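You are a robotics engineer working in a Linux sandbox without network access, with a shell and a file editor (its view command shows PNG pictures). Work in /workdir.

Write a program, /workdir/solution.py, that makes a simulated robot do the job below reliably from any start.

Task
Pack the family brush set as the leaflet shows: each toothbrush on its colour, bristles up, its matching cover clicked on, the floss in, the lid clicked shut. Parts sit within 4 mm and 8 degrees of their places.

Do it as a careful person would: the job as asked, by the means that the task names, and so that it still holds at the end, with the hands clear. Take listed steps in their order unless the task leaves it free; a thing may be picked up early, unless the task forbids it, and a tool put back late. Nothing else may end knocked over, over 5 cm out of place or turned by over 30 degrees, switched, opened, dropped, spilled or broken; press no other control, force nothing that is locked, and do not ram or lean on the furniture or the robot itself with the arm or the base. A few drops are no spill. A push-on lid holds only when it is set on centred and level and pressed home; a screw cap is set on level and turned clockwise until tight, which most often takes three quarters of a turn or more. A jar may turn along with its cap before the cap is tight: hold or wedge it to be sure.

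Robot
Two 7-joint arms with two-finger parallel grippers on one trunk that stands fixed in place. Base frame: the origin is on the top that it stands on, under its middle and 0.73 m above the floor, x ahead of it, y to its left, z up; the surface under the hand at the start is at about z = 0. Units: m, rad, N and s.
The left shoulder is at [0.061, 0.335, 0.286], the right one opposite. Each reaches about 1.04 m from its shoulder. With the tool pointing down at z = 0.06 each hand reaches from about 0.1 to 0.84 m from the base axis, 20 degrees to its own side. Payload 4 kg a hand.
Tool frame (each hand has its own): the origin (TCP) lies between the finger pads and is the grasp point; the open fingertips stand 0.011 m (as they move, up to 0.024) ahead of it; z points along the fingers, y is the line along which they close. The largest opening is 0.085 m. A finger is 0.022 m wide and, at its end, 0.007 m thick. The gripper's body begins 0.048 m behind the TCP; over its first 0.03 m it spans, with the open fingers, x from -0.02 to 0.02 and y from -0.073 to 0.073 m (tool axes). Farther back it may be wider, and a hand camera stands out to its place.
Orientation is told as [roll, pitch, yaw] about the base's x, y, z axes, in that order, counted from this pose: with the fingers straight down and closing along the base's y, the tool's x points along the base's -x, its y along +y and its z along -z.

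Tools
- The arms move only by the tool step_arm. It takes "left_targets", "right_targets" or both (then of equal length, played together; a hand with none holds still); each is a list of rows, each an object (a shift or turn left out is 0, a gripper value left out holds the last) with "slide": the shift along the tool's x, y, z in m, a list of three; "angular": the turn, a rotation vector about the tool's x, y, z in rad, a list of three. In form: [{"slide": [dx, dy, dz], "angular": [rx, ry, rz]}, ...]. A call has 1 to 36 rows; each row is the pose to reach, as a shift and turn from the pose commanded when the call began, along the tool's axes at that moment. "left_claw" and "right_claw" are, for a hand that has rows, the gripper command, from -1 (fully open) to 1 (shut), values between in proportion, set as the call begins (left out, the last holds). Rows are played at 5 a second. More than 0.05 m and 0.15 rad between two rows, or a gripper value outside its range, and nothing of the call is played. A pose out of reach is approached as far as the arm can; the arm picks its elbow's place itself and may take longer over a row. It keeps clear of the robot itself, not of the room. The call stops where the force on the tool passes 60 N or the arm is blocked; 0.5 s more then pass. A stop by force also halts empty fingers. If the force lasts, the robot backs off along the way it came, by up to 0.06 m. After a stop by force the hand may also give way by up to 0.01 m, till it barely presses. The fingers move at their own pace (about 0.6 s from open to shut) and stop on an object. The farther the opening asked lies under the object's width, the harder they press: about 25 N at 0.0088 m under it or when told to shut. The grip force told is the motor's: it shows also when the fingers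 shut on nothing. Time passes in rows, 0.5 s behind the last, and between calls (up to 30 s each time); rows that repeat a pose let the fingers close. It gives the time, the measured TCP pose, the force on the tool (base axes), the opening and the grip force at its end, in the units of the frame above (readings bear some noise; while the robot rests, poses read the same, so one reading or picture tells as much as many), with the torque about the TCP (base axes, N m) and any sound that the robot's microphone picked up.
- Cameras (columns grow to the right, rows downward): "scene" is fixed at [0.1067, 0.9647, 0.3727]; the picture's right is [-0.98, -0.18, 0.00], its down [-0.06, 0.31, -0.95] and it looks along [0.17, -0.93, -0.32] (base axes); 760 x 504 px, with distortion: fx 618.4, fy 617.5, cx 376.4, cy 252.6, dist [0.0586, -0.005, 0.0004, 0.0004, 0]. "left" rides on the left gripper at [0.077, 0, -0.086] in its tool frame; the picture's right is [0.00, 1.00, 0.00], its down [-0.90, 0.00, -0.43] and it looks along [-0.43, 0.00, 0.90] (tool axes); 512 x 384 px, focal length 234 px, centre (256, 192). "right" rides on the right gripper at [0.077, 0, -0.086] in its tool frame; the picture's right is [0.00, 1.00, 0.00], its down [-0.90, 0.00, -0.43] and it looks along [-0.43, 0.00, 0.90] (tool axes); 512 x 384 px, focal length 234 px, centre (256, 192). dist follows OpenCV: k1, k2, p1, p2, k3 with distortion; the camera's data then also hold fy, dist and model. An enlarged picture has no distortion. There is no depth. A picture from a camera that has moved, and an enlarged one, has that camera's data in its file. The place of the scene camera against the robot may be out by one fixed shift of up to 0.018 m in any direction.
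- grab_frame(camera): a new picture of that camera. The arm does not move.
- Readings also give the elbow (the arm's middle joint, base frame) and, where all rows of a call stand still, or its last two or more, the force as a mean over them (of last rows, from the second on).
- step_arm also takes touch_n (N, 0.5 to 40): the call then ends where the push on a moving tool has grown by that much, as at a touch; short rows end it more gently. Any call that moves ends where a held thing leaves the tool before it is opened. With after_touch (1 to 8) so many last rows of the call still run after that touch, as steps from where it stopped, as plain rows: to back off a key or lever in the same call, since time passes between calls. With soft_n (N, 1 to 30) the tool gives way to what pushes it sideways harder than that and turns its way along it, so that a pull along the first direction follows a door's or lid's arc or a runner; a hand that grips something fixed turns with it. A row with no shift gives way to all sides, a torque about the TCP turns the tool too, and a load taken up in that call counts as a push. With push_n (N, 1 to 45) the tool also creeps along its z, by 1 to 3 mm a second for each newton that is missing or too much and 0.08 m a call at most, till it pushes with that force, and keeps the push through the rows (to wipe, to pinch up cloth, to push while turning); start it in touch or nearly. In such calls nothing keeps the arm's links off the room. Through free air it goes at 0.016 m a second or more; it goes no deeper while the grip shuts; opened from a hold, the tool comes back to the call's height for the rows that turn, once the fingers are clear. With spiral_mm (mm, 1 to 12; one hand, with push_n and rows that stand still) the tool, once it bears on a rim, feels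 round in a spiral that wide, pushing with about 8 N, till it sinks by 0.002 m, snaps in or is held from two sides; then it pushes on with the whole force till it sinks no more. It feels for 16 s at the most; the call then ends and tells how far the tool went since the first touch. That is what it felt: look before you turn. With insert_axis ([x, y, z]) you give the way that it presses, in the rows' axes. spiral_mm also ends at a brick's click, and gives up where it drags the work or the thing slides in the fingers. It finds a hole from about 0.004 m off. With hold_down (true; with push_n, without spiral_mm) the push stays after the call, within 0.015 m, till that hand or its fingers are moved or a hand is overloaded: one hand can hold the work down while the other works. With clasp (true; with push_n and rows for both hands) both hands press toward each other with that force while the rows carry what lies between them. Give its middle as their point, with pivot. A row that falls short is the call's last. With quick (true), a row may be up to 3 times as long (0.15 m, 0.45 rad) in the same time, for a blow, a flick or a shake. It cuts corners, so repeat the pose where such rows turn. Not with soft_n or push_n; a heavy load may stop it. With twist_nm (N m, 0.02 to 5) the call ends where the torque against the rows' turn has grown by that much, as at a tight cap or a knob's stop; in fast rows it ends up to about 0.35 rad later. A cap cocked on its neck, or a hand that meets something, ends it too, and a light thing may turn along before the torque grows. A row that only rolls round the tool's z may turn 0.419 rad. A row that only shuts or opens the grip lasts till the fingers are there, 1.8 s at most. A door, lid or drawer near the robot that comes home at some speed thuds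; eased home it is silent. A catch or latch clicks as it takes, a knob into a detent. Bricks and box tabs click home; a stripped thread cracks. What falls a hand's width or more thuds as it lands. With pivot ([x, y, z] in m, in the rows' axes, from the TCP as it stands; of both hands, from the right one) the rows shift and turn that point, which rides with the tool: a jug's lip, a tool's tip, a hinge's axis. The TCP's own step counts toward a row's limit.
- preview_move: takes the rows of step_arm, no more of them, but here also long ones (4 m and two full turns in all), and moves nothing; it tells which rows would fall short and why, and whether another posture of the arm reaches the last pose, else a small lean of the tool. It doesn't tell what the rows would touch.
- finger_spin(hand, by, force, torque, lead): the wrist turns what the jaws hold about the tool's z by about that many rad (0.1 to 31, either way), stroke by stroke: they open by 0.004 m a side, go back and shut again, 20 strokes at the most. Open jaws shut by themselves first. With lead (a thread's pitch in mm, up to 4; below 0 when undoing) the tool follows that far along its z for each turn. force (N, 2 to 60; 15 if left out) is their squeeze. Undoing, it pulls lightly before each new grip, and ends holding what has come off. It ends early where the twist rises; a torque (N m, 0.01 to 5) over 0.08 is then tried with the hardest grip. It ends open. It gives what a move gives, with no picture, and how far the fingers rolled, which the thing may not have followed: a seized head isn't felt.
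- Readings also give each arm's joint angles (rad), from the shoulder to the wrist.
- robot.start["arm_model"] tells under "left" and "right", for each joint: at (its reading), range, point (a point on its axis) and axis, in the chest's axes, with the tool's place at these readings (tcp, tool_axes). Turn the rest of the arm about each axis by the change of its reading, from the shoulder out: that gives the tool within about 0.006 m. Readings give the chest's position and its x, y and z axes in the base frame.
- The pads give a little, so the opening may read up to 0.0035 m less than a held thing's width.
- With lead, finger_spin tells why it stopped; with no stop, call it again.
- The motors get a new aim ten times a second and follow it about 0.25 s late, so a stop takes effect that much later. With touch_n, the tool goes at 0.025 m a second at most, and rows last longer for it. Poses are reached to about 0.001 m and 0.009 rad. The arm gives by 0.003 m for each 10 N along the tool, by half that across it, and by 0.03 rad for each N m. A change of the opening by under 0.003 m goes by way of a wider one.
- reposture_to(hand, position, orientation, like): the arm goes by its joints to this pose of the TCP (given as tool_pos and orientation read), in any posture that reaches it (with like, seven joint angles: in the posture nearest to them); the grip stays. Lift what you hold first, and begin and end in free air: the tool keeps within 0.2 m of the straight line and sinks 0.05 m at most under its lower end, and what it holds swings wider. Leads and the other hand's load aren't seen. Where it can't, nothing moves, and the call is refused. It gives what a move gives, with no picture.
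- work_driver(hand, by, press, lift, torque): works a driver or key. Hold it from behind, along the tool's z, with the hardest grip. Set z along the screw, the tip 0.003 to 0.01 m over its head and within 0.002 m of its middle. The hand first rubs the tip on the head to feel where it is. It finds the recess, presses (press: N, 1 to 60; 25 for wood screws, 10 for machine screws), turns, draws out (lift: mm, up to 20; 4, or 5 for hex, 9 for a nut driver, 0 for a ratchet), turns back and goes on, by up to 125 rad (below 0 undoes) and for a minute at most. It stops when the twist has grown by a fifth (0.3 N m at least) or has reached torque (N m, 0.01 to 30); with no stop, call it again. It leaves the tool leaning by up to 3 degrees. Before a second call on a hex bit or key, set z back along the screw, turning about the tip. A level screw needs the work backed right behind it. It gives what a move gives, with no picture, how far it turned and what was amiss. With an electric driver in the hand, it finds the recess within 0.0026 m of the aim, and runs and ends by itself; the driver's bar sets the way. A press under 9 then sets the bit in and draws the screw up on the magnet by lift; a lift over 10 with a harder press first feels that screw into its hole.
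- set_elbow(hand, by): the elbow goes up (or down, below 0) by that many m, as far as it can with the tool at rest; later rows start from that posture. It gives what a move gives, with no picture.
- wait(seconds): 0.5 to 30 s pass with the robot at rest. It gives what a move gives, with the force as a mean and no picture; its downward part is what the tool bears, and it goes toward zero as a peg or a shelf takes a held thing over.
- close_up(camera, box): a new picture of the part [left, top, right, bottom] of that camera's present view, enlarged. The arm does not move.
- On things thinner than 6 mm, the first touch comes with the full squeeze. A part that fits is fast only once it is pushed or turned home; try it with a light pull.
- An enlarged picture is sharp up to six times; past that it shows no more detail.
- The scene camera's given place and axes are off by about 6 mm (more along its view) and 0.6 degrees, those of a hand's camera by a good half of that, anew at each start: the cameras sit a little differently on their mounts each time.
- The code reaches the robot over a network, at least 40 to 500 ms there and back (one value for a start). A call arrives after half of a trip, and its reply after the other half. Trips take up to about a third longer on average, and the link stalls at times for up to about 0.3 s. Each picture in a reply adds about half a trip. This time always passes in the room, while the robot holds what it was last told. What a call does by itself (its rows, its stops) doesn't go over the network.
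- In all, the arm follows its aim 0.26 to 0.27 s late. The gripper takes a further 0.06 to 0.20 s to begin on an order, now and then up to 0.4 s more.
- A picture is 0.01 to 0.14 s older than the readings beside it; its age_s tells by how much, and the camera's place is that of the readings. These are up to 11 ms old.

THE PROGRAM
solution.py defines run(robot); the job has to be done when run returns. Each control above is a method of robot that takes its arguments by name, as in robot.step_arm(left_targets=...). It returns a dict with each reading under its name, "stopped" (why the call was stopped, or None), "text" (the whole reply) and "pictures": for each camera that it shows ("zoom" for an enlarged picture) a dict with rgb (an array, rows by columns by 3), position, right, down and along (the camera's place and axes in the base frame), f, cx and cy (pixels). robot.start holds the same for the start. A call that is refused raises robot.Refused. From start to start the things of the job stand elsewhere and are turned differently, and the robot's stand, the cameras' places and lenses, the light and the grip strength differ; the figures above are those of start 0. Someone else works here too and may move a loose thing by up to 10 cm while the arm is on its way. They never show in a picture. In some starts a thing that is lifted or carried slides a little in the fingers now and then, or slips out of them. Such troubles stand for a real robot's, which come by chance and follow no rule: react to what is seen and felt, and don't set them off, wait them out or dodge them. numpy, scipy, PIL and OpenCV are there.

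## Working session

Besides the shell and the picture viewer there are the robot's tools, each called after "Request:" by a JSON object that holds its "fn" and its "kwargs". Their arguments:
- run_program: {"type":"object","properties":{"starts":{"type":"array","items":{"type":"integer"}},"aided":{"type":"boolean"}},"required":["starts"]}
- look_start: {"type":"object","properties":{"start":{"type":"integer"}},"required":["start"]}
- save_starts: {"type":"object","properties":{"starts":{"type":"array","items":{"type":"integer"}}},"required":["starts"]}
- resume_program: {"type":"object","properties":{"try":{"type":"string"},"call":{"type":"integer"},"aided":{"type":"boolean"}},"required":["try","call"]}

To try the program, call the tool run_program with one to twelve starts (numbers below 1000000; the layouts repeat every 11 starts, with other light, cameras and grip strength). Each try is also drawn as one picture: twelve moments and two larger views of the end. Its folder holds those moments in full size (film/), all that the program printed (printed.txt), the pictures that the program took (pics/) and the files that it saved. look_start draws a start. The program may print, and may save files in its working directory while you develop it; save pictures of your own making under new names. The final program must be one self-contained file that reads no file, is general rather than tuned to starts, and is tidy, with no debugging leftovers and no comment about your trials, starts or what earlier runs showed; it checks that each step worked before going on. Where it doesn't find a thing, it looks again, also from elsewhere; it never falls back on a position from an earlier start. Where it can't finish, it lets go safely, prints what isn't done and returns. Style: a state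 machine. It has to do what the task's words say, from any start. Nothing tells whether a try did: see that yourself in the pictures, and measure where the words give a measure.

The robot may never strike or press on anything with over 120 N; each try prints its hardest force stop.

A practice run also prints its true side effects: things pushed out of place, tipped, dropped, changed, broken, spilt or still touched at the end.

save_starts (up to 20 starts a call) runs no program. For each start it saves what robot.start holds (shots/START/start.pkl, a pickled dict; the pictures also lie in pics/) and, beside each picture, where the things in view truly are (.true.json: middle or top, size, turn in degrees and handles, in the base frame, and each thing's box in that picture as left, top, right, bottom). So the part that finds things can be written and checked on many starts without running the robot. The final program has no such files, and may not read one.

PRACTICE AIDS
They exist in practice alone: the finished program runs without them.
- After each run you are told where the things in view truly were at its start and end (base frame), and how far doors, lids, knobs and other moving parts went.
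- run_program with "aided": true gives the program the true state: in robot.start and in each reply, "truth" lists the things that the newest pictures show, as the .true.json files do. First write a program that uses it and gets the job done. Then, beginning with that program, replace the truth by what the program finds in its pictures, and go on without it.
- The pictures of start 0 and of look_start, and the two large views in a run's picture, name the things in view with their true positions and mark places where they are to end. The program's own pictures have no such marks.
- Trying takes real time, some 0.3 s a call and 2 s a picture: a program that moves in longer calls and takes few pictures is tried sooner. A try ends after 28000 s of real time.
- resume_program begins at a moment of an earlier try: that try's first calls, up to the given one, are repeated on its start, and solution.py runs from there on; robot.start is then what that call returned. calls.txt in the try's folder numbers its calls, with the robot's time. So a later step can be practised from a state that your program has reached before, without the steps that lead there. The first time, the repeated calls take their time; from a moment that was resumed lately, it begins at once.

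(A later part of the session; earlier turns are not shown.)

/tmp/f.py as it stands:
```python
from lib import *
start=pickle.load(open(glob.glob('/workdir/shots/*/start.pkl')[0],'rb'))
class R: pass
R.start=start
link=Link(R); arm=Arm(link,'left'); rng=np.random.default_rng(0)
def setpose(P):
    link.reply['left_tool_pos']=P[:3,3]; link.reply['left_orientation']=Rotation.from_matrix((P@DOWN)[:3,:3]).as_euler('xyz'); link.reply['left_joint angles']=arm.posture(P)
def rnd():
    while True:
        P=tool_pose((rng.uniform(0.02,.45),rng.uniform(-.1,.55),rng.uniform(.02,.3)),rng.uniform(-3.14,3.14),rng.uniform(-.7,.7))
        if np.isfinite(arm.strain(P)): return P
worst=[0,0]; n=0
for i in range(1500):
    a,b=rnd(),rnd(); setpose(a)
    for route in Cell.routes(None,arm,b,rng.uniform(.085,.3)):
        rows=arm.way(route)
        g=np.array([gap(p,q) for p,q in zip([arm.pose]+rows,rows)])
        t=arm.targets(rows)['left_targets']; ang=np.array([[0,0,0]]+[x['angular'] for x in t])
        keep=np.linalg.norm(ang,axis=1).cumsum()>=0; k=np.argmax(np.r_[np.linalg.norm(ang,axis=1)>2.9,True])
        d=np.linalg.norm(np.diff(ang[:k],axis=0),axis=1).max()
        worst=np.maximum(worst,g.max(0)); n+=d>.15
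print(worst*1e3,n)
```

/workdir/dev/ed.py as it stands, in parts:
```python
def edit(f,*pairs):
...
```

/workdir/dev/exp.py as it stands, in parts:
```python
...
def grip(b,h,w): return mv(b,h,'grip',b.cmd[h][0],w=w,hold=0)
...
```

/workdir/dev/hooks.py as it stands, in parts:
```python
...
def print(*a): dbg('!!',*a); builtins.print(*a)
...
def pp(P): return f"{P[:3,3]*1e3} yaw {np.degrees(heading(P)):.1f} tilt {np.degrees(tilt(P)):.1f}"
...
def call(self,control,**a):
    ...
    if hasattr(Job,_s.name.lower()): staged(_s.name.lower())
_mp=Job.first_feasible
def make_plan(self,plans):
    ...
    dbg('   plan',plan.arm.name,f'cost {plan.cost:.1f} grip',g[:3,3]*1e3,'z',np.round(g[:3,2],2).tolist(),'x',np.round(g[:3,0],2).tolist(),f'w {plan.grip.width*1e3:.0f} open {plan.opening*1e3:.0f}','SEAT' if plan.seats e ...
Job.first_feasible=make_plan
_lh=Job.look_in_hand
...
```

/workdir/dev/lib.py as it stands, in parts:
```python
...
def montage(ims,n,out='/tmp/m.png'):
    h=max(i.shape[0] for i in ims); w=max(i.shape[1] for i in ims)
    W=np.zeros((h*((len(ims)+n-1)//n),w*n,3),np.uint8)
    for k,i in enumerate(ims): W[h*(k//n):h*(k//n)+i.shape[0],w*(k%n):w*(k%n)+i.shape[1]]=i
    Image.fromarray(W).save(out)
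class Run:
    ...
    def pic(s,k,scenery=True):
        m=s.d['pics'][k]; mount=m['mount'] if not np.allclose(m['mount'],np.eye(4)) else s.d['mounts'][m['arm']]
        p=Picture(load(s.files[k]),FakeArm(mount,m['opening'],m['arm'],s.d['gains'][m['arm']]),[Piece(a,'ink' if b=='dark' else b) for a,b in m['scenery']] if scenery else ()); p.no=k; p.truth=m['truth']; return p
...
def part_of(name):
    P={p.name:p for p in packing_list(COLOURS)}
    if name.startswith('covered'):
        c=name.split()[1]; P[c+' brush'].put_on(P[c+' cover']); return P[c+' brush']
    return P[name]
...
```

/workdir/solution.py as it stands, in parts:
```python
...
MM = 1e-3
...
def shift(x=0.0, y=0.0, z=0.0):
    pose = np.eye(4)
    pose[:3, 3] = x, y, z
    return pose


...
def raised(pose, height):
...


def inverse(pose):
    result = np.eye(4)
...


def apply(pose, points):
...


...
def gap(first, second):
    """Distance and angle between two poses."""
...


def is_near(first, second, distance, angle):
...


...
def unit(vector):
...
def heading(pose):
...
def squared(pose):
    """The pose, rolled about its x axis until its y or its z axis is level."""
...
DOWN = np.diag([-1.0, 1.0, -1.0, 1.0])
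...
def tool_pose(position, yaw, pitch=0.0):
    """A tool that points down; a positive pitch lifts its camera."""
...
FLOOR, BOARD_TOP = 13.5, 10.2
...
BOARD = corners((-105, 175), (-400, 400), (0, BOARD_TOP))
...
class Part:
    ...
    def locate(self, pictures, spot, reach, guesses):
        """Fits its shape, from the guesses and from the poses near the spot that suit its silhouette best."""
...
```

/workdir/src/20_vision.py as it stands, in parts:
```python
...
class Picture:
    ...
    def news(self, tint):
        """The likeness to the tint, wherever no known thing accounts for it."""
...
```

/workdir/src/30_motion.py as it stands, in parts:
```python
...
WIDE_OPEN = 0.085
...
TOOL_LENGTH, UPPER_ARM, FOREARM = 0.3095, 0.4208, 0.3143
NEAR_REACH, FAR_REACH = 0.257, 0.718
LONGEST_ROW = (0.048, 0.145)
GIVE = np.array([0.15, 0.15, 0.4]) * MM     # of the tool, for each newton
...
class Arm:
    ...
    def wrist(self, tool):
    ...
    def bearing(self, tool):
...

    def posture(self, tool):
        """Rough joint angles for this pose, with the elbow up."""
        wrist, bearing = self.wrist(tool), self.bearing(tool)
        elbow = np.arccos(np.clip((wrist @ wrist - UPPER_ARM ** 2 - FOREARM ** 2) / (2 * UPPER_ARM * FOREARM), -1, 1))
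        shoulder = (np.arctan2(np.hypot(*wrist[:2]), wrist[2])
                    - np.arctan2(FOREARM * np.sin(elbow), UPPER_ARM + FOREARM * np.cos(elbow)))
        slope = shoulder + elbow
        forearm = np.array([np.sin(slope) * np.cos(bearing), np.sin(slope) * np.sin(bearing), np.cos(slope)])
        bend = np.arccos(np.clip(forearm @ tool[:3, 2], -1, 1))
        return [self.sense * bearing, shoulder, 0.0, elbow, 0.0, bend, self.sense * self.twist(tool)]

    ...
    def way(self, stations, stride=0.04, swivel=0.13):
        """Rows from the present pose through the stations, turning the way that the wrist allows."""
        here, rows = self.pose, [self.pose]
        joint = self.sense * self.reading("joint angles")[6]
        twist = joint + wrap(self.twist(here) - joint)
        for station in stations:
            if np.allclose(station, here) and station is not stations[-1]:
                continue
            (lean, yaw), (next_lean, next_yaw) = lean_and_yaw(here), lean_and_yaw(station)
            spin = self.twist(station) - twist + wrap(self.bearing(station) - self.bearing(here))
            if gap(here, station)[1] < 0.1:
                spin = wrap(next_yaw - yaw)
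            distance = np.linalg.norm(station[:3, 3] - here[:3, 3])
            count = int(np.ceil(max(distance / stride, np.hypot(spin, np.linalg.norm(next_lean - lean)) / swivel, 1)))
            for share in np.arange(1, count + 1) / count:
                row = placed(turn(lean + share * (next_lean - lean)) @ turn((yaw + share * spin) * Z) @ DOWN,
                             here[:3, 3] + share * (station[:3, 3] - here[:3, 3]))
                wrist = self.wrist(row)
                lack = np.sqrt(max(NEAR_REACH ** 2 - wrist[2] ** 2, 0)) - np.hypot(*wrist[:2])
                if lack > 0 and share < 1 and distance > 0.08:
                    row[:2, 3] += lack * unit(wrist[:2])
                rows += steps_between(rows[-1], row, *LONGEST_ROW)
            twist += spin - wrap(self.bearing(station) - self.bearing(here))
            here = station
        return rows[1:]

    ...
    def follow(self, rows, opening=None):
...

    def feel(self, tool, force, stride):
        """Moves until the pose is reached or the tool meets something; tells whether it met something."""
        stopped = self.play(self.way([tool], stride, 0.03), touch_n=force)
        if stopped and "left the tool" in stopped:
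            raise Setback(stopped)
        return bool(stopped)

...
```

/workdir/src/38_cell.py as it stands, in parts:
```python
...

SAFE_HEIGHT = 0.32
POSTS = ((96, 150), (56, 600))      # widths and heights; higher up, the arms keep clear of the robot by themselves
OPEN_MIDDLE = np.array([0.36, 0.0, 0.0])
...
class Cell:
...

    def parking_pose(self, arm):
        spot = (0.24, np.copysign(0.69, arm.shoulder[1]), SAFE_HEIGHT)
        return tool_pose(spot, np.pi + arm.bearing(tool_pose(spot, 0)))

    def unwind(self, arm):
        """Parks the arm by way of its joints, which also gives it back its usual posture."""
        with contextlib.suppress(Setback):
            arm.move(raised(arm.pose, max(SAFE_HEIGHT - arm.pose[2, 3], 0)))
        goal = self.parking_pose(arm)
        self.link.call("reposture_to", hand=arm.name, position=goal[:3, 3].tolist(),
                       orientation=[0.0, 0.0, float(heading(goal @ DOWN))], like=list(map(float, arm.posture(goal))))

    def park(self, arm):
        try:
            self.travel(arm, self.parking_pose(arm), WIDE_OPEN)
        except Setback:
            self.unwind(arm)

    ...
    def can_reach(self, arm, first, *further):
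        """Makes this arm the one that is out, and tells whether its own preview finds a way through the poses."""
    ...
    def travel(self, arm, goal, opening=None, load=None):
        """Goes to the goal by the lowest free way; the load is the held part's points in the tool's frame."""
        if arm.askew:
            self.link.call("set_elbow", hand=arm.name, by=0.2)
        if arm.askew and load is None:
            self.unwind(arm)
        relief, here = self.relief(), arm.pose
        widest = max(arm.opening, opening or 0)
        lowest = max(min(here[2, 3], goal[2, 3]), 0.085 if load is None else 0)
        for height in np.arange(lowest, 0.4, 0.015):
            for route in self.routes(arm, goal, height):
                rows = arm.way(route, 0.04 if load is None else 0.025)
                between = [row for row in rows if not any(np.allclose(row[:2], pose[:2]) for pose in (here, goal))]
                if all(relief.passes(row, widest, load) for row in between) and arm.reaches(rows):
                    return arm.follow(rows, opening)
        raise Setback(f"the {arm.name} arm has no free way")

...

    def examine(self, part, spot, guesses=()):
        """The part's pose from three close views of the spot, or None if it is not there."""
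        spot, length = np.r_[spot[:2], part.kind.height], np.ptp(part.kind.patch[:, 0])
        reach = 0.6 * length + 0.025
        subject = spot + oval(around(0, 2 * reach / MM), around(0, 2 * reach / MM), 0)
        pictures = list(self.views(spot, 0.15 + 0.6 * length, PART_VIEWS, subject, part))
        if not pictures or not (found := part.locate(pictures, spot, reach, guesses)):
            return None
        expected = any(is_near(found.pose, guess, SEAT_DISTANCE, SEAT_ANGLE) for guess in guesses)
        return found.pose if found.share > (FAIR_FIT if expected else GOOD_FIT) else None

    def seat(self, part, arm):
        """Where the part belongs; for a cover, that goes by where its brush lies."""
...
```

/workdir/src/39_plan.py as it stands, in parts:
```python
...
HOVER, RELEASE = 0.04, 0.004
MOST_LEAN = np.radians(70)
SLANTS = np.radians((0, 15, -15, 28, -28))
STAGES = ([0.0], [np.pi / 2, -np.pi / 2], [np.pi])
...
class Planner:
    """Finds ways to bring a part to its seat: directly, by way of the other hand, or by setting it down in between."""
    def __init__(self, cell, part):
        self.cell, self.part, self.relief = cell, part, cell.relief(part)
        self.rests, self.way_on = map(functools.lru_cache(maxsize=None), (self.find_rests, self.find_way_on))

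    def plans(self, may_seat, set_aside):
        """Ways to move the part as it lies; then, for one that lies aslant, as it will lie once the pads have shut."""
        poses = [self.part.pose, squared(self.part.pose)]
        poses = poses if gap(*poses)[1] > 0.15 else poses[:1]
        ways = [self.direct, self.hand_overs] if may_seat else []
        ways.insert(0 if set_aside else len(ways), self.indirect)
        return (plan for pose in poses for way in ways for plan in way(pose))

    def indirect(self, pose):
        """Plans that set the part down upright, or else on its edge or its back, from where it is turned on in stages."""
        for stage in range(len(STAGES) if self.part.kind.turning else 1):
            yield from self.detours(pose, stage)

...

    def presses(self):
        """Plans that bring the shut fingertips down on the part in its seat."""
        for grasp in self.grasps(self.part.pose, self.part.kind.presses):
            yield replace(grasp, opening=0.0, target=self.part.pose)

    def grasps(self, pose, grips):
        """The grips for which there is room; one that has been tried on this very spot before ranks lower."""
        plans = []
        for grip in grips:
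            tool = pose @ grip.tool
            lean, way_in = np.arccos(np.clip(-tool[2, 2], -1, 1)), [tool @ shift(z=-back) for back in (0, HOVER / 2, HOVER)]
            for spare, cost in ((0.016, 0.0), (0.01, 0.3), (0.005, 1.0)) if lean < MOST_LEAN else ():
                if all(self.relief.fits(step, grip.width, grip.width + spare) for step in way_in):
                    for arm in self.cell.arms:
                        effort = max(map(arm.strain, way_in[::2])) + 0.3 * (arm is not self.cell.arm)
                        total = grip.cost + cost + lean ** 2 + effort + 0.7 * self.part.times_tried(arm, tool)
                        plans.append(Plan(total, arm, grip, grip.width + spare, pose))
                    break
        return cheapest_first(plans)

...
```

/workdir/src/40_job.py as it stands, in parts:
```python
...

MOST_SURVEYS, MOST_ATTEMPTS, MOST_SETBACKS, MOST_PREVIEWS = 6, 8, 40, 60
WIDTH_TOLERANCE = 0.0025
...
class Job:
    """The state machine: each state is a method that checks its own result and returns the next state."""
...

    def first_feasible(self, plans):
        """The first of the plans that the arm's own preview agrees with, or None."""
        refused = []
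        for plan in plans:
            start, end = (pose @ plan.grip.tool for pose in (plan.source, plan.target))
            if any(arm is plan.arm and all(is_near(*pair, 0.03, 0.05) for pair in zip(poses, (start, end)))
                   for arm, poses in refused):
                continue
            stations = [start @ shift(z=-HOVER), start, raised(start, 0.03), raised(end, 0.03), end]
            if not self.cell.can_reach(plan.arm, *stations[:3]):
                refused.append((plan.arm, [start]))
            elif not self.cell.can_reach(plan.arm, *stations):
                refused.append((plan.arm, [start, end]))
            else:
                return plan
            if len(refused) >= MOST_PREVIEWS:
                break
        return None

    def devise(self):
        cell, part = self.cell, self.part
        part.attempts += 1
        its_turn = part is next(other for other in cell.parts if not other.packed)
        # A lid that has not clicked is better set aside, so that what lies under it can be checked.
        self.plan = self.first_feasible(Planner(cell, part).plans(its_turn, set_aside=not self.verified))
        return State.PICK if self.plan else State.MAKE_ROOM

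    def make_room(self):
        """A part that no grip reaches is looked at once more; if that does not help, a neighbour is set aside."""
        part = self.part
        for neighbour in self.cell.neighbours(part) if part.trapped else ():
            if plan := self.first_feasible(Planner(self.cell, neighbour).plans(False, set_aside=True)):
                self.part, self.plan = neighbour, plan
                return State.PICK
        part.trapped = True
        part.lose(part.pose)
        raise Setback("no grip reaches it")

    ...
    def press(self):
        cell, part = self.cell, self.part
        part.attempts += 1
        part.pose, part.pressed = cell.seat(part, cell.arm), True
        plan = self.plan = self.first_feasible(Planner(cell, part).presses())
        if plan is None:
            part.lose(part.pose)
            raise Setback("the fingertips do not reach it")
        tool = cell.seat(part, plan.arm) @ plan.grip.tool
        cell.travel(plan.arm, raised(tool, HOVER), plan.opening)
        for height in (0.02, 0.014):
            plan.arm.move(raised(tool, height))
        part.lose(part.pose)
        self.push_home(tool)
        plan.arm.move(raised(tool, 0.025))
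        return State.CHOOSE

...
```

```bash
cd /workdir; for d in runs/028_* runs/029_*; do echo $d unwinds $(grep -c "unwind" $d/debug.txt) mirrored $(grep unwind $d/debug.txt | awk -F'[][,]' '{if ($4>2||$4<-2) n++} END{print n+0}') previews $(grep -c "preview" $d/debug.txt) short $(grep -c SHORT $d/debug.txt); done; sed -n 238,262p runs/029_start36/debug.txt | cut -c1-220;  sed -n 279,300p runs/029_start36/debug.txt | cut -c1-220; cat > /tmp/a.py <<'E'
from lib import *
r=Run(29,31); part=part_of('floss')
ims=[]
for k in (137,138,139,142,143,144):
    p=r.pic(k); ims.append(np.clip(p.rgb,0,255).astype(np.uint8))
for k in (137,138,139):
    p=r.pic(k); ims.append((np.dstack([p.likeness('white'),p.news('white'),p.news('white')])*255).astype(np.uint8))
montage(ims,3)
E
./py /tmp/a.py
```

```text
runs/028_start23 unwinds 13 mirrored 3 previews 6 short 0
runs/028_start26 unwinds 6 mirrored 2 previews 2 short 0
runs/028_start27 unwinds 6 mirrored 1 previews 13 short 0
runs/028_start28 unwinds 4 mirrored 1 previews 0 short 0
runs/028_start29 unwinds 13 mirrored 3 previews 4 short 0
runs/028_start30 unwinds 7 mirrored 2 previews 0 short 0
runs/029_start26 unwinds 13 mirrored 7 previews 7 short 0
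runs/029_start31 unwinds 16 mirrored 2 previews 12 short 0
runs/029_start32 unwinds 5 mirrored 0 previews 0 short 0
runs/029_start33 unwinds 4 mirrored 0 previews 11 short 0
runs/029_start35 unwinds 5 mirrored 0 previews 128 short 1
runs/029_start36 unwinds 8 mirrored 0 previews 25 short 0
      step 602 [ 338.4 -108.8   53.3] F [0.2 0.3 8.6] w 18.9  
      step 603 [ 338.4 -108.9   52.4] F [-0.9  1.1  9.4] w 18.9  snap
      step 604 [ 337.4 -108.3   52.6] F [ 1.  -1.1  2.7] w 18.9  
      step 605 [ 337.1 -107.9   52.6] F [0.  0.7 1.3] w 18.9  
      step steer [ 338.1 -107.8   52.8]
      step 606 [ 338.3 -108.    52.5] F [0.3 0.  1. ] w 18.9  
      step 607 [ 338.3 -108.    52.5] F [-0.3 -0.2  0.8] w 23.3  
VERIFY blue cover call 608 t 776
   verify covered blue brush pics [105, 106, 107] seat[-0.6  0.3  0.3] rot [-0.   0.   0.4] share 0.96/463 TRUE [338. -31.  26.] yaw -90.0 tilt 0
      preview 621 ['right_targets'] (row 10: the arm would meet the robot's body; short by 0.039 m and 0.105 rad; another posture of the arm reaches the las
      preview 622 ['right_targets'] (row 31: the arm would meet the robot's body; short by 0.076 m and 0.0 rad; another posture of the arm reaches the last 
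      preview 623 ['right_targets'] (row 12: the arm would meet the robot's body; short by 0.012 m and 0.07 rad; another posture of the arm reaches the last
      preview 624 ['right_targets'] (row 16: joint 6, 7 at its end (1 is at the shoulder); short by 0.002 m and 0.157 rad; another posture of the arm reache
      preview 625 ['right_targets'] (row 9: the arm would meet the robot's body; short by 0.029 m and 0.07 rad; another posture of the arm reaches the last 
      preview 626 ['right_targets'] (row 22: joint 4 at its end (1 is at the shoulder); short by 0.001 m and 0.227 rad; another posture of the arm reaches t
      preview 627 ['right_targets'] (row 12: the arm would meet the robot's body; short by 0.015 m and 0.105 rad; another posture of the arm reaches the las
      preview 628 ['right_targets'] (row 17: joint 6, 7 at its end (1 is at the shoulder); short by 0.002 m and 0.157 rad; another posture of the arm reache
      preview 629 ['right_targets'] (row 9: the arm would meet the robot's body; short by 0.018 m and 0.017 rad; another posture of the arm reaches the last
      preview 630 ['right_targets'] (row 21: the arm would meet the robot's body; short by 0.008 m and 0.0 rad; another posture of the arm reaches the last 
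      preview 631 ['right_targets'] (row 14: the arm would meet the robot's body; short by 0.019 m and 0.087 rad; another posture of the arm reaches the las
      preview 632 ['right_targets'] (row 32: the arm would meet the robot's body; short by 0.019 m and 0.0 rad; another posture of the arm reaches the last 
   no plan 14 calls
MAKE_ROOM floss call 632 t 790
!! Could not make room for the hand (floss): no grip reaches it
RECOVER floss call 632 t 790
      preview 661 ['right_targets'] (row 15: the arm would meet the robot's body; short by 0.015 m and 0.0 rad; another posture of the arm reaches the last 
   plan right cost 1.2 grip [-0.   3.1 22.9] z [0.0, -0.15, -0.99] x [-0.0, 0.99, -0.15] w 48 open 64 SEAT (9 calls)
PICK floss call 663 t 841
   pick floss pics [111] [-0.3 -0.4 -0.1] rot [-0.   0.   0.1] share 0.97/189 TRUE [145. 145.  14.] yaw 147.0 tilt 13 bias [-0.2 -0.1  0.3]
      step feel [139.7 145.1  35.9]
      step 669 [140.7 145.3  37.4] F [-0.3  0.6  0.1] w 63.9  
      step 670 [140.6 145.2  37.3] F [-0.3 -0.1  0.2] w 48.1  
SEAT floss call 671 t 858
!! Could not put it in its place and press it home (floss): stopped in row 12 (right hand): the held thing left the tool; the commanded pose is now the measured one
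RECOVER floss call 673 t 861
      step 674 [161.   97.7  70.1] F [-0.1 -0.5 -0.7] w 3.9  
VERIFY floss call 675 t 864
SEARCH floss call 687 t 874
   examine floss pics [115, 116, 117] [134.1 102.3  13.8] yaw 100.4 tilt 89.7 share 0.88/317 TRUE [134. 102.  14.] yaw 101.0 tilt 90
   plan right cost 3.5 grip [  0. -17.   0.] z [-0.0, 1.0, -0.0] x [-0.0, 0.0, 1.0] w 48 open 64 to [370.6 130.   24.7] yaw 0.0 tilt 28.0 (2 calls)
PICK floss call 699 t 882
   pick floss pics [118] [-0.2  0.  -0. ] rot [-0. -0.  0.] share 0.99/163 TRUE [134. 102.  14.] yaw 101.0 tilt 90 bias [-0.4 -0.   0.1]
      step feel [133.9 102.1  30.9]
      step 705 [131.6 102.9  31.7] F [ 1.   0.  -0.2] w 64.5  
      step 706 [131.7 103.   31.9] F [ 0.4  0.3 -0.1] w 48.1  
SET_ASIDE floss call 707 t 894
   INJECTED DROP at row 13 of 19 [297.1 121.9  62.9] yaw 24.2 tilt 54.6
```

View /tmp/m.png

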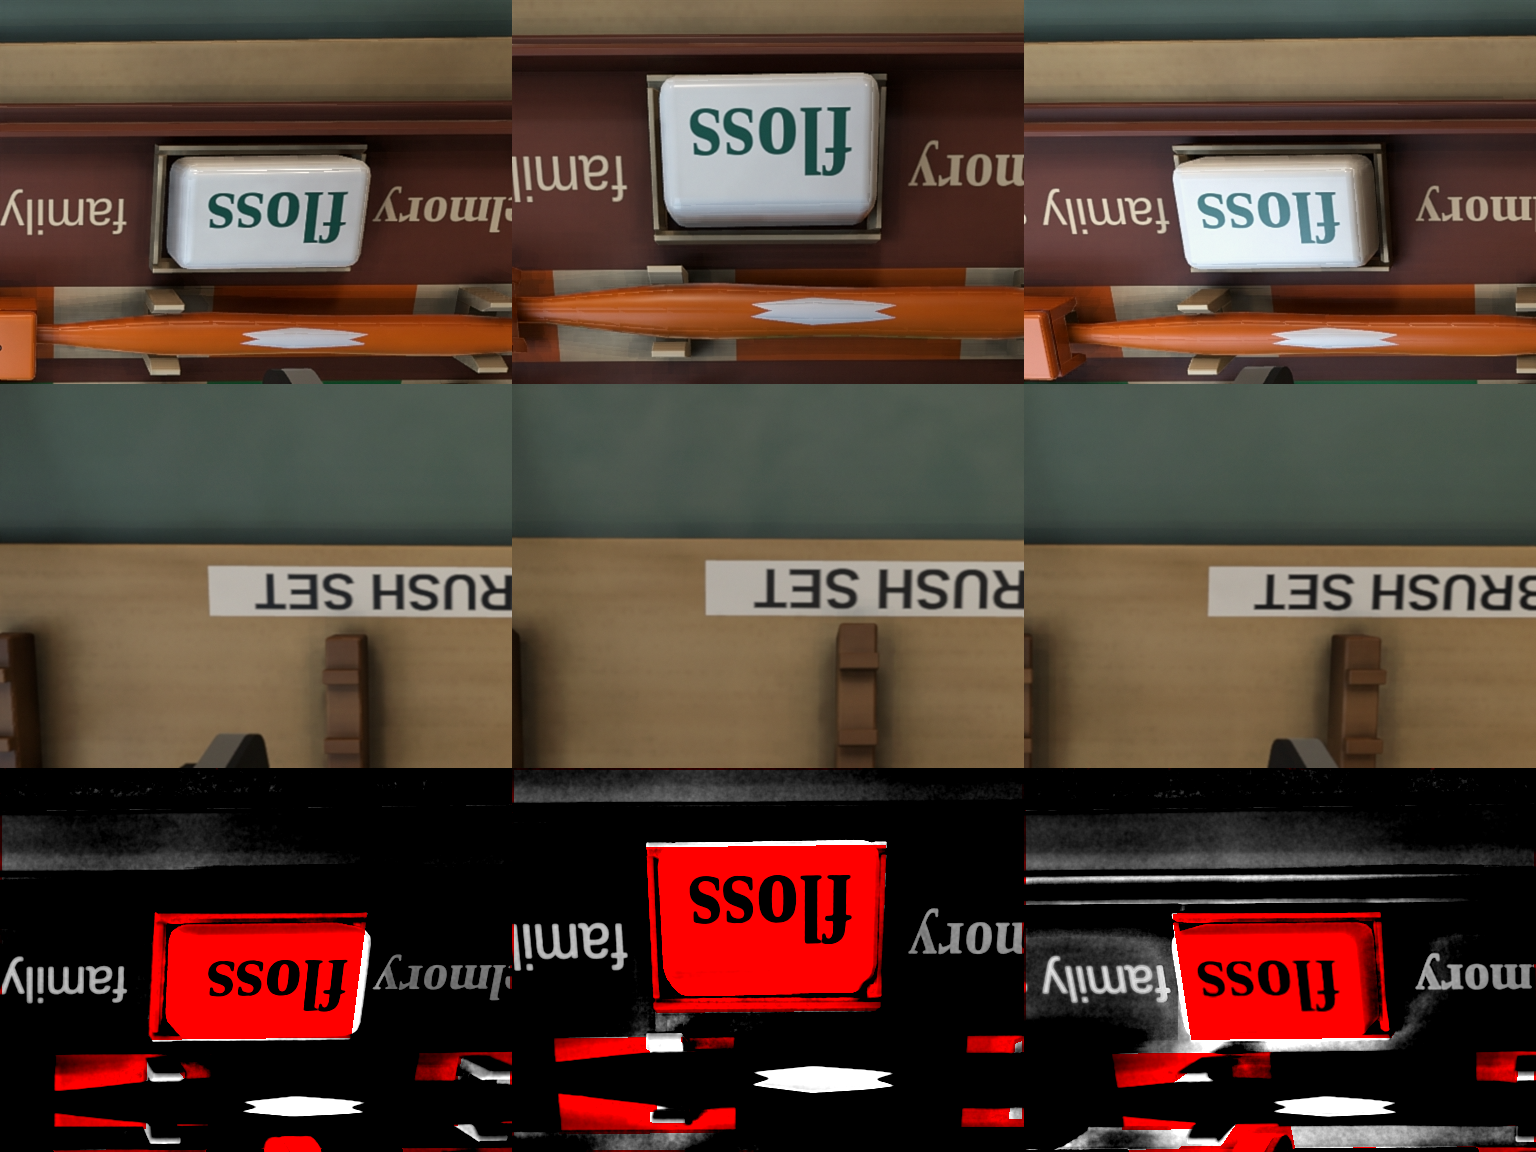

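```bash
cd /workdir; grep -v "      step" runs/029_start35/debug.txt | cut -c1-215 | awk '/preview/{n++; if(n>3) next} !/preview/{if(n>3) print "      ... " n " previews"; n=0} {print}' | sed -n '/PICK orange cover/,/PICK floss/p' | head -130
```

```text
PICK orange cover call 340 t 400
   pick orange cover pics [68] [-0.1 -0.3 -0. ] rot [-0.  -0.   0.2] share 0.97/111 TRUE [ 447. -151.   17.] yaw 132.0 tilt 0 bias [ 0.3 -0.6 -0.2]
SEAT orange cover call 348 t 411
   INJECTED DROP at row 10 of 11 [248.4 -81.8  60.3] yaw -90.2 tilt 0.2
!! Could not put it in its place and press it home (orange cover): the held thing left the tool (injected)
RECOVER orange cover call 352 t 417
VERIFY orange cover call 354 t 420
   verify orange brush pics [69, 70, 71] seat[-0.1  0.5  0.1] rot [0. 0. 0.] share 0.69/523 TRUE [248. -30.  26.] yaw -90.0 tilt 0
SEARCH orange cover call 364 t 425
   examine orange cover pics [72, 73, 74] [248.8 -82.1  30.8] yaw 90.5 tilt 0.0 share 0.81/283 TRUE [248. -83.  31.] yaw 90.0 tilt 5
SEARCH orange brush call 374 t 431
   examine orange brush pics [75, 76, 77] seat[0.2 0.5 0.1] rot [ 0.  0. -0.] share 0.94/367 TRUE [248. -30.  26.] yaw -90.0 tilt 0
   plan left cost 0.0 grip [ 0.   0.  25.3] z [0.0, 0.0, -1.0] x [-1.0, 0.0, 0.0] w 19 open 35 SEAT (2 calls)
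PICK orange cover call 386 t 438
   pick orange cover pics [78] [ 0.4 -0.6 -0. ] rot [-0.   0.   0.1] share 0.95/79 TRUE [248. -83.  31.] yaw 90.0 tilt 5 bias [-0.6 -1.6  0.3]
SEAT orange cover call 394 t 450
   look_at_brush orange brush pics [79] [-0.2 -0.8  0. ] rot [-0.  0.  0.] share 0.99/140 
   in hand: chosen [ 0.1 -0.1  0. ] rot [-0.  0.  0.] ['0.92', '0.93', '0.96', '0.96'] slid [ 0.1 -0.1 -0.5] rot [0.  3.3 0. ] pic 80 est [249.2 -82.   58. ] yaw 89.9 tilt 0.3 TRUE [248. -83.  58.] yaw 90.0 tilt 5
VERIFY orange cover call 411 t 468
   verify covered orange brush pics [81, 82, 83] seat[-0.3  0.6  0.1] rot [ 0.  0. -0.] share 0.97/448 TRUE [248. -31.  26.] yaw -90.0 tilt 0
   plan right cost 0.6 grip [-2.4  0.  26.3] z [0.1, 0.0, -1.0] x [-1.0, 0.0, -0.1] w 19 open 35 SEAT (4 calls)
PICK green cover call 425 t 480
   pick green cover pics [84] [-2.9  0.3 -1.1] rot [-1.9 -1.2  4.9] share 0.04/112 TRUE [485.  46.   7.] yaw -30.0 tilt 0 bias [-0.7  0.4  0.4]
!! Could not take it (green cover): it is no longer where it was
RECOVER green cover call 430 t 489
SEARCH green cover call 432 t 492
   examine green cover pics [85, 86, 87] [484.9  46.8   6.9] yaw 150.5 tilt 0.0 share 0.97/338 TRUE [485.  46.   7.] yaw -30.0 tilt 0
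   plan right cost 0.0 grip [ 0.   0.  25.3] z [0.0, 0.0, -1.0] x [1.0, -0.0, 0.0] w 19 open 35 SEAT (2 calls)
PICK green cover call 445 t 502
   pick green cover pics [88] [ 0.6  0.3 -0. ] rot [-0.  -0.  -0.1] share 0.96/111 TRUE [485.  46.   7.] yaw -30.0 tilt 0 bias [0.1 0.1 0.5]
SEAT green cover call 453 t 515
   INJECTED DROP at row 9 of 12 [ 314.9 -100.3   52.1] yaw 100.9 tilt 0.2
!! Could not put it in its place and press it home (green cover): the held thing left the tool (injected)
RECOVER green cover call 457 t 520
VERIFY green cover call 459 t 522
   verify green brush pics [89, 90, 91] seat[-0.2  0.1  0.4] rot [0. 0. 0.] share 0.86/468 TRUE [278. -30.  26.] yaw -90.0 tilt 0
SEARCH green cover call 469 t 528
   examine green cover pics [92, 93, 94] [322.1 -96.6  23.9] yaw 83.9 tilt 89.4 share 0.87/140 TRUE [322. -97.  24.] yaw -96.0 tilt 90
   no plan 0 calls
MAKE_ROOM green cover call 479 t 536
!! Could not make room for the hand (green cover): no grip reaches it
RECOVER green cover call 479 t 536
SEARCH green cover call 481 t 540
   examine green cover pics [95, 96, 97] [322.2 -96.8  23.7] yaw 84.2 tilt 89.7 share 0.84/282 TRUE [322. -97.  24.] yaw -96.0 tilt 90
   no plan 0 calls
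MAKE_ROOM green cover call 491 t 545
   plan right cost 1.5 grip [ 5.   0.  21.5] z [0.0, 0.0, -1.0] x [-1.0, 0.0, 0.0] w 12 open 28 to [410.4  10.4  16.2] yaw 90.0 tilt 0.0 (2 calls)
PICK pink brush call 493 t 545
   pick pink brush pics [98] [-0.5  0.4 -0. ] rot [0.  0.  0.1] share 0.83/214 TRUE [307. -31.  26.] yaw -90.0 tilt 0 bias [-0.6 -0.2  0.4]
SET_ASIDE pink brush call 502 t 565
SEARCH pink brush call 508 t 574
   examine pink brush pics [99, 100, 101] [409.4   9.4  16.3] yaw 89.8 tilt 0.0 share 0.95/836 TRUE [409.   9.  16.] yaw -90.0 tilt 0
   plan right cost 6.4 grip [ 0.  26.8  1. ] z [-0.0, -0.97, -0.26] x [-0.0, -0.26, 0.97] w 36 open 41 to [370.5 130.4  24.1] yaw 60.0 tilt 28.0 (2 calls)
PICK green cover call 520 t 580
   pick green cover pics [102] [ 0.1 -0.   0.5] rot [-0.  -0.9 -0. ] share 0.83/71 TRUE [322. -97.  24.] yaw -96.0 tilt 90 bias [-0.1 -0.5  0.1]
SET_ASIDE green cover call 528 t 594
SEARCH green cover call 533 t 604
      preview 534 ['right_targets'] (row 1: the arm would meet the other arm; short by 0.012 m and 0.0 rad; another posture of the arm reaches the last pose
      preview 535 ['right_targets'] (row 1: the arm would meet the other arm; short by 0.012 m and 0.0 rad; another posture of the arm reaches the last pose
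      preview 536 ['right_targets'] (row 1: the arm would meet the other arm; short by 0.012 m and 0.0 rad; another posture of the arm reaches the last pose
      ... 128 previews
      SHORT the right arm fell short by 244 mm and 0.00 rad from [336.1 151.5  56.5] yaw -30.2 tilt 133.6 to [336.1 151.5 320. ] yaw -30.2 tilt 133.6 at [338.3 152.6  76.1] yaw -30.2 tilt 133.6 14 rows q [1.12, 1.17
   unwind right [1.45, 1.079, 0.042, 1.241, 0.733, 1.285, -2.339] [-1.089, 0.227, 0.03, 1.557, -0.009, 1.358, 0.009] 26
   examine green cover pics [103, 104, 105] [368.8 132.1  16.6] yaw 58.2 tilt 0.0 share 0.98/352 TRUE [368. 132.  17.] yaw -122.0 tilt 0
   plan left cost 0.6 grip [ 5.  0. 20.] z [0.0, 0.0, -1.0] x [-1.0, 0.0, 0.0] w 12 open 28 SEAT (2 calls)
PICK pink brush call 676 t 640
   pick pink brush pics [106] [-0.4 -1.  -0. ] rot [0.  0.  0.1] share 0.94/308 TRUE [409.   9.  16.] yaw -90.0 tilt 0 bias [-0.1 -0.8 -0. ]
SEAT pink brush call 684 t 653
   in hand: chosen [0.1 0.  0.1] rot [-0.   0.1  0. ] ['0.88', '0.87', '0.87', '0.87'] slid [0.2 0.  0.3] rot [0.  0.4 0. ] pic 107 est [309.8 -30.2  58.2] yaw 90.0 tilt 0.3 TRUE [309. -30.  57.] yaw -90.0 tilt 1
VERIFY pink brush call 700 t 672
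   verify pink brush pics [108, 109, 110] seat[-0.9 -0.2  0.4] rot [0. 0. 0.] share 0.86/517 TRUE [308. -31.  26.] yaw -90.0 tilt 0
   plan left cost 0.0 grip [ 0.   0.  25.3] z [0.0, 0.0, -1.0] x [-1.0, 0.0, 0.0] w 19 open 35 SEAT (2 calls)
PICK green cover call 712 t 677
   pick green cover pics [111] [-0.3  0.1 -0. ] rot [0. 0. 0.] share 0.98/110 TRUE [368. 132.  17.] yaw -122.0 tilt 0 bias [-0.5 -0.7 -0.1]
SEAT green cover call 720 t 687
   look_at_brush green brush pics [112] [-0.   0.2  0. ] rot [ 0.  0. -0.] share 1.00/139 
   in hand: chosen [ 0.  -0.1  0. ] rot [-0. -0.  0.] ['0.96', '0.96', '0.96', '0.96'] slid [-0.1 -0.1  0.2] rot [-0. -0.  0.] pic 113 est [278.9 -82.3  55.3] yaw 90.2 tilt 0.4 TRUE [278. -83.  56.] yaw -90.0 tilt 0
VERIFY green cover call 740 t 710
   verify covered green brush pics [114, 115, 116] seat[-0.4 -0.5 -0.1] rot [ 0.  0. -0.] share 0.95/424 TRUE [278. -31.  26.] yaw -90.0 tilt 0
   plan right cost 0.3 grip [ 0.   0.  25.3] z [0.0, 0.0, -1.0] x [-1.0, 0.0, 0.0] w 19 open 35 SEAT (4 calls)
PICK pink cover call 754 t 722
   pick pink cover pics [117] [-0.5  0.7 -0. ] rot [0.  0.  0.1] share 0.96/112 TRUE [128. 198.   7.] yaw 133.0 tilt 0 bias [-0.4  0.2  0.7]
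SEAT pink cover call 762 t 737
   INJECTED DROP at row 8 of 16 [219.9  57.8  47.6] yaw 111.8 tilt 0.1
!! Could not put it in its place and press it home (pink cover): the held thing left the tool (injected)
RECOVER pink cover call 766 t 742
VERIFY pink cover call 768 t 745
   verify blue brush pics [118, 119, 120] seat[-2.1 -0.1 -0.4] rot [0.  0.  0.7] share 0.86/483 TRUE [338. -32.  26.] yaw -89.0 tilt 0
   verify pink brush pics [118, 119, 120] seat[-1.3 -0.2 -0.3] rot [ 0.  0. -0.] share 0.88/446 TRUE [308. -31.  26.] yaw -90.0 tilt 0
SEARCH pink cover call 778 t 751
   examine pink cover pics [121, 122, 123] [260.8   0.4  54.3] yaw 88.8 tilt 0.0 share 0.15/310 TRUE [222.  51.  26.] yaw 111.0 tilt 16
   examine pink cover pics [126, 127, 128] [222.1  50.7  25.8] yaw -68.8 tilt 16.1 share 0.93/324 TRUE [222.  51.  26.] yaw 111.0 tilt 16
   plan right cost 1.4 grip [-11.    0.   28.5] z [0.3, 0.0, -0.96] x [-0.96, 0.0, -0.3] w 19 open 35 SEAT (2 calls)
PICK pink cover call 807 t 770
   pick pink cover pics [129] [-0.5 -0.3 -0.1] rot [ 0.  0. -0.] share 0.82/99 TRUE [222.  51.  26.] yaw 111.0 tilt 16 bias [-0.1  0.2  0.5]
SEAT pink cover call 815 t 783
   look_at_brush pink brush pics [130] [0.8 0.2 0. ] rot [-0.  0.  0.] share 0.89/108 
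   in hand: chosen [0.1 0.1 0. ] rot [ 0.  -0.  -0.1] ['0.94', '0.95', '0.97', '0.93'] slid [ 0.6  0.1 -0.4] rot [ 0.  -0.7 -0. ] pic 131 est [ 308.9 -131.8   57. ] yaw -90.2 tilt 0.2 TRUE [ 309. -133.   57.] yaw 90
VERIFY pink cover call 833 t 804
   verify blue brush pics [132, 133, 134] seat[-1.9  0.6  0.4] rot [0.  0.  0.5] share 0.88/516 TRUE [338. -32.  26.] yaw -90.0 tilt 0
   verify covered pink brush pics [132, 133, 134] seat[-1.6  0.9  0.3] rot [0.  0.  0.2] share 0.91/426 TRUE [307. -32.  26.] yaw -90.0 tilt 0
   plan left cost 2.8 grip [-11.    0.   28.5] z [0.3, 0.0, -0.96] x [-0.96, 0.0, -0.3] w 19 open 24 SEAT (4 calls)
PICK blue cover call 847 t 816
   pick blue cover pics [135] [-0.3 -1.1  0. ] rot [-0.   0.   0.1] share 0.95/109 TRUE [154. -23.   7.] yaw 69.0 tilt 0 bias [-0.3 -0.8 -0.2]
SEAT blue cover call 857 t 831
   look_at_brush blue brush pics [136] [-0.6 -0.8  0. ] rot [ 0.  0. -0.] share 0.84/164 
   in hand: chosen [-0.1 -0.1 -1.4] rot [-0.   2.3  0. ] ['0.81', '0.91', '0.88', '0.90'] slid [-0.1 -0.1 -1.4] rot [-0.   2.3  0. ] pic 137 est [336.1 -87.1  55.9] yaw 90.2 tilt 2.2 TRUE [335. -87.  56.] yaw 90.0 t
VERIFY blue cover call 879 t 856
   verify covered blue brush pics [138, 139, 140] seat[ 0.3 -0.2 -0.1] rot [ 0.  0. -0.] share 0.96/459 TRUE [338. -30.  26.] yaw -90.0 tilt 0
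   plan left cost 0.6 grip [ 0.   0.  21.5] z [0.0, 0.0, -1.0] x [-0.0, 1.0, 0.0] w 48 open 64 SEAT (2 calls)
PICK floss call 891 t 863
```

```bash
cd /workdir; cat > /tmp/e.py <<'E'
from ed import edit
edit('src/30_motion.py',
('''        """Rows from the present pose through the stations, turning the way that the wrist allows."""''',
 '''        """Rows from the present pose through the stations, in arcs round the shoulder and turning as the wrist allows."""'''),
('''            distance = np.linalg.norm(station[:3, 3] - here[:3, 3])
''','''            distance = np.linalg.norm(station[:3, 3] - here[:3, 3])
            radii = [np.hypot(*self.wrist(pose)[:2]) for pose in (here, station)]
'''),
(('''                wrist = self.wrist(row)
''','''                rows += steps'''),'''                wrist = self.wrist(row)[:2]
                lack = min(np.interp(share, (0, 1), radii), EASY_REACH) - np.hypot(*wrist)
                if lack > 0 and distance > 0.08:
                    row[:2, 3] += lack * unit(wrist)
'''),
('''NEAR_REACH, FAR_REACH = 0.257, 0.718''','''NEAR_REACH, EASY_REACH, FAR_REACH = 0.257, 0.38, 0.718'''),
('''    def feel(self, tool, force, stride):''','''    def reposture(self, tool):
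        """Goes by its joints to a pose that points straight down, and arrives in its usual posture."""
        self.link.call("reposture_to", hand=self.name, position=tool[:3, 3].tolist(),
                       orientation=[0.0, 0.0, float(heading(tool @ DOWN))], like=list(map(float, self.posture(tool))))

    def feel(self, tool, force, stride):'''),
('''    def posture(self, tool):''','''    def idle_pose(self, x, y):
        """An easy pose high above the table; y counts toward the arm's own side."""
        spot = (x, y * np.sign(self.shoulder[1]), SAFE_HEIGHT)
        return tool_pose(spot, np.pi + self.bearing(tool_pose(spot, 0)))

    def posture(self, tool):'''),
('''LONGEST_ROW =''','''SAFE_HEIGHT = 0.32
LONGEST_ROW ='''))
edit('src/38_cell.py',
('''SAFE_HEIGHT = 0.32
''','''PARKING, OPEN_AIR = (0.24, 0.69), (0.42, 0.15)
'''),
(('''    def parking_pose(self, arm):''','''    def park(self, arm):'''),'''    def unwind(self, arm):
        """Lifts the hand clear and parks the arm by way of its joints, in two stages if need be."""
        here, parked, between = arm.pose, arm.idle_pose(*PARKING), arm.idle_pose(*OPEN_AIR)
        ways_up = [arm.way([raised(here, max(SAFE_HEIGHT - here[2, 3], 0))]), arm.way([raised(here, 0.015), between])]
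        with contextlib.suppress(Setback):
            arm.follow(next(filter(arm.reaches, ways_up), ways_up[0]))
        try:
            arm.reposture(parked)
        except Setback:
            arm.reposture(between)
            arm.reposture(parked)

'''),
('''self.travel(arm, self.parking_pose(arm), WIDE_OPEN)''','''self.travel(arm, arm.idle_pose(*PARKING), WIDE_OPEN)'''),
('''        if arm.askew and load is None:
            self.unwind(arm)
''','''        if arm.askew and load is None:
            with contextlib.suppress(Setback):
                self.unwind(arm)
'''),
('''        if not pictures or not (found := part.locate(pictures, spot, reach, guesses)):
            return None
''','''        # In its own seat, a part may not stand out from the case's colours.
        seats = [seat for seat in [self.seat(part, self.arm)] if np.linalg.norm(seat[:3, 3] - spot) < reach]
        found = part.locate(pictures, spot, reach, [*guesses, *seats]) if pictures else None
        if found is None or self.is_sunken(apply(found.pose, part.outline)):
            return None
'''),
('''    def examine(self''','''    def is_sunken(self, points):
        """Whether the points reach into the table or the board, as those of a solid thing cannot."""
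        local = apply(inverse(self.arm.case), points)
        on_board = (np.abs(local - BOARD.mean(0)) < np.ptp(BOARD, axis=0) / 2 - 0.005)[:, :2].all(1)
        return (local[:, 2] - on_board * BOARD_TOP * MM).min() < -0.004

    def examine(self'''))
edit('src/39_plan.py',
('''MOST_LEAN = np.radians(70)
''','''MOST_LEAN, MOST_REFUSALS = np.radians(70), 60
'''),
('''        self.rests, self.way_on =''','''        self.refused = []   # arms, each with the tool's pose at the start of a move and perhaps at its end
        self.rests, self.way_on ='''),
('''    def plans(self, may_seat, set_aside):''','''    def first_feasible(self, way, *options):
        """The first of the way's plans that the arm's own preview agrees with, or None."""
        plans = way(*options)
        while len(self.refused) < MOST_REFUSALS and (plan := next(plans, None)):
            start, end = (pose @ plan.grip.tool for pose in (plan.source, plan.target))
            if self.is_refused(plan.arm, start, end):
                continue
            taking = [start @ shift(z=-HOVER), start, raised(start, 0.03)]
            leaving = [raised(end, 0.03), end, raised(end @ shift(z=-0.025), 0.04)]
            if not self.cell.can_reach(plan.arm, *taking):
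                self.refused.append((plan.arm, [start]))
                plans = way(*options)
            elif not self.cell.can_reach(plan.arm, *taking, *leaving):
                self.refused.append((plan.arm, [start, end]))
            else:
                return plan
        return None

    def is_refused(self, arm, *tools):
        return any(other is arm and len(poses) <= len(tools) and all(is_near(*pair, 0.03, 0.05) for pair in zip(poses, tools))
                   for other, poses in self.refused)

    def moves(self, may_seat, set_aside):'''),
('''                    for arm in self.cell.arms:
''','''                    for arm in (arm for arm in self.cell.arms if not self.is_refused(arm, tool)):
'''))
edit('src/40_job.py',
('''MOST_SURVEYS, MOST_ATTEMPTS, MOST_SETBACKS, MOST_PREVIEWS = 6, 8, 40, 60''','''MOST_SURVEYS, MOST_ATTEMPTS, MOST_SETBACKS = 6, 8, 40'''),
(('''    def first_feasible(self, plans):''','''    def devise(self):'''),''),
('''self.first_feasible(Planner(cell, part).plans(its_turn, set_aside=not self.verified))''','''Planner(cell, part).best_move(its_turn, set_aside=not self.verified)'''),
('''self.first_feasible(Planner(self.cell, neighbour).plans(False, set_aside=True))''','''Planner(self.cell, neighbour).best_move(False, set_aside=True)'''),
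('''self.first_feasible(Planner(cell, part).presses())''','''Planner(cell, part).best_press()'''))
edit('src/39_plan.py',
('''    def first_feasible(self, way, *options):
        """The first of the way's plans that the arm's own preview agrees with, or None."""
        plans = way(*options)
''','''    def best_move(self, may_seat, set_aside):
        """A way to move the part as it lies; or, for one that lies aslant, as it will lie once the pads have shut."""
        poses = [self.part.pose, squared(self.part.pose)]
        poses = poses if gap(*poses)[1] > 0.15 else poses[:1]
        ways = [self.direct, self.hand_overs] if may_seat else []
        ways.insert(0 if set_aside else len(ways), self.indirect)
        return self.first_feasible(lambda: (plan for pose in poses for way in ways for plan in way(pose)))

    def best_press(self):
        """A way to bring the shut fingertips down on the part in its seat."""
        pose, grips = self.part.pose, self.part.kind.presses
        return self.first_feasible(lambda: (replace(grasp, opening=0.0, target=pose) for grasp in self.grasps(pose, grips)))

    def first_feasible(self, make_plans):
        """The first of the plans that the arm's own preview agrees with, or None."""
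        plans = make_plans()
'''),
('''                plans = way(*options)
''','''                plans = make_plans()
'''),
(('''    def moves(self, may_seat, set_aside):''','''    def indirect(self, pose):'''),''),
(('''    def presses(self):''','''    def grasps(self, pose, grips):'''),''))
edit('dev/hooks.py',
('''_mp=Job.first_feasible''','''_mp=Planner.first_feasible'''),
('''Job.first_feasible=make_plan''','''Planner.first_feasible=make_plan'''))
E
./py /tmp/e.py; ./build final; awk 'length>125' solution.py; ./py /tmp/f.py; cat > /tmp/a.py <<'E'
from lib import *
r=Run(29,31); part=part_of('floss'); case=r.d['cases']['left']; seat=case@part.seat
e=[e for e in r.log if e['pics']==[137,138,139]][0]
pics=[r.pic(k) for k in e['pics']]
f=part.locate(pics,np.r_[e['guesses'][0][:2,3],.019],.052,[e['guesses'][0],seat]); print(pp(f.pose),f.share,f.sought)
# empty pocket
for e in r.log:
    if e['what']=='verify' and e['name']=='covered orange brush' and e['pics'][0]<134:
        pics=[r.pic(k) for k in e['pics']]
        f=part.locate(pics,seat[:3,3],.052,[seat]); print(e['pics'],pp(f.pose),f.share,f.sought)
E
./py /tmp/a.py
```

```text
        return any(other is arm and len(poses) <= len(tools) and all(is_near(*pair, 0.03, 0.05) for pair in zip(poses, tools))
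[ 48.   139.77] 0
[214.08 170.52  22.07] yaw -90.3 tilt 0.0 0.7525 400
[77, 78, 79] [215.77 167.88  28.18] yaw -90.1 tilt 176.0 0.7339449541284404 109
[83, 84, 85] [214.69 167.38  28.28] yaw -90.4 tilt 178.3 0.8165137614678899 109
[87, 88, 89] [208.66 165.54  14.27] yaw -91.4 tilt 175.1 0.9552238805970149 67
[111, 112, 113] [215.58 167.7   29.04] yaw -90.7 tilt 171.9 0.7747747747747747 111
[115, 116, 117] [211.46 170.36  22.42] yaw 86.8 tilt 138.8 0.7631578947368421 76
[124, 125, 126] [214.92 168.38  27.57] yaw -90.5 tilt 176.8 0.8796296296296297 108
[130, 131, 132] [214.96 168.4   27.93] yaw -90.5 tilt 178.6 0.7454545454545455 110
```

```bash
cd /workdir; cat > /tmp/a.py <<'E'
from lib import *
r=Run(29,31)
ims=[]
for k in (77,78,87):
    p=r.pic(k); ims.append(np.clip(p.rgb,0,255).astype(np.uint8))
for k in (77,78,87):
    p=r.pic(k); ims.append((np.dstack([p.likeness('white'),p.news('white'),p.news('white')])*255).astype(np.uint8))
montage(ims,3)
E
./py /tmp/a.py
```

```text
(no output)
```

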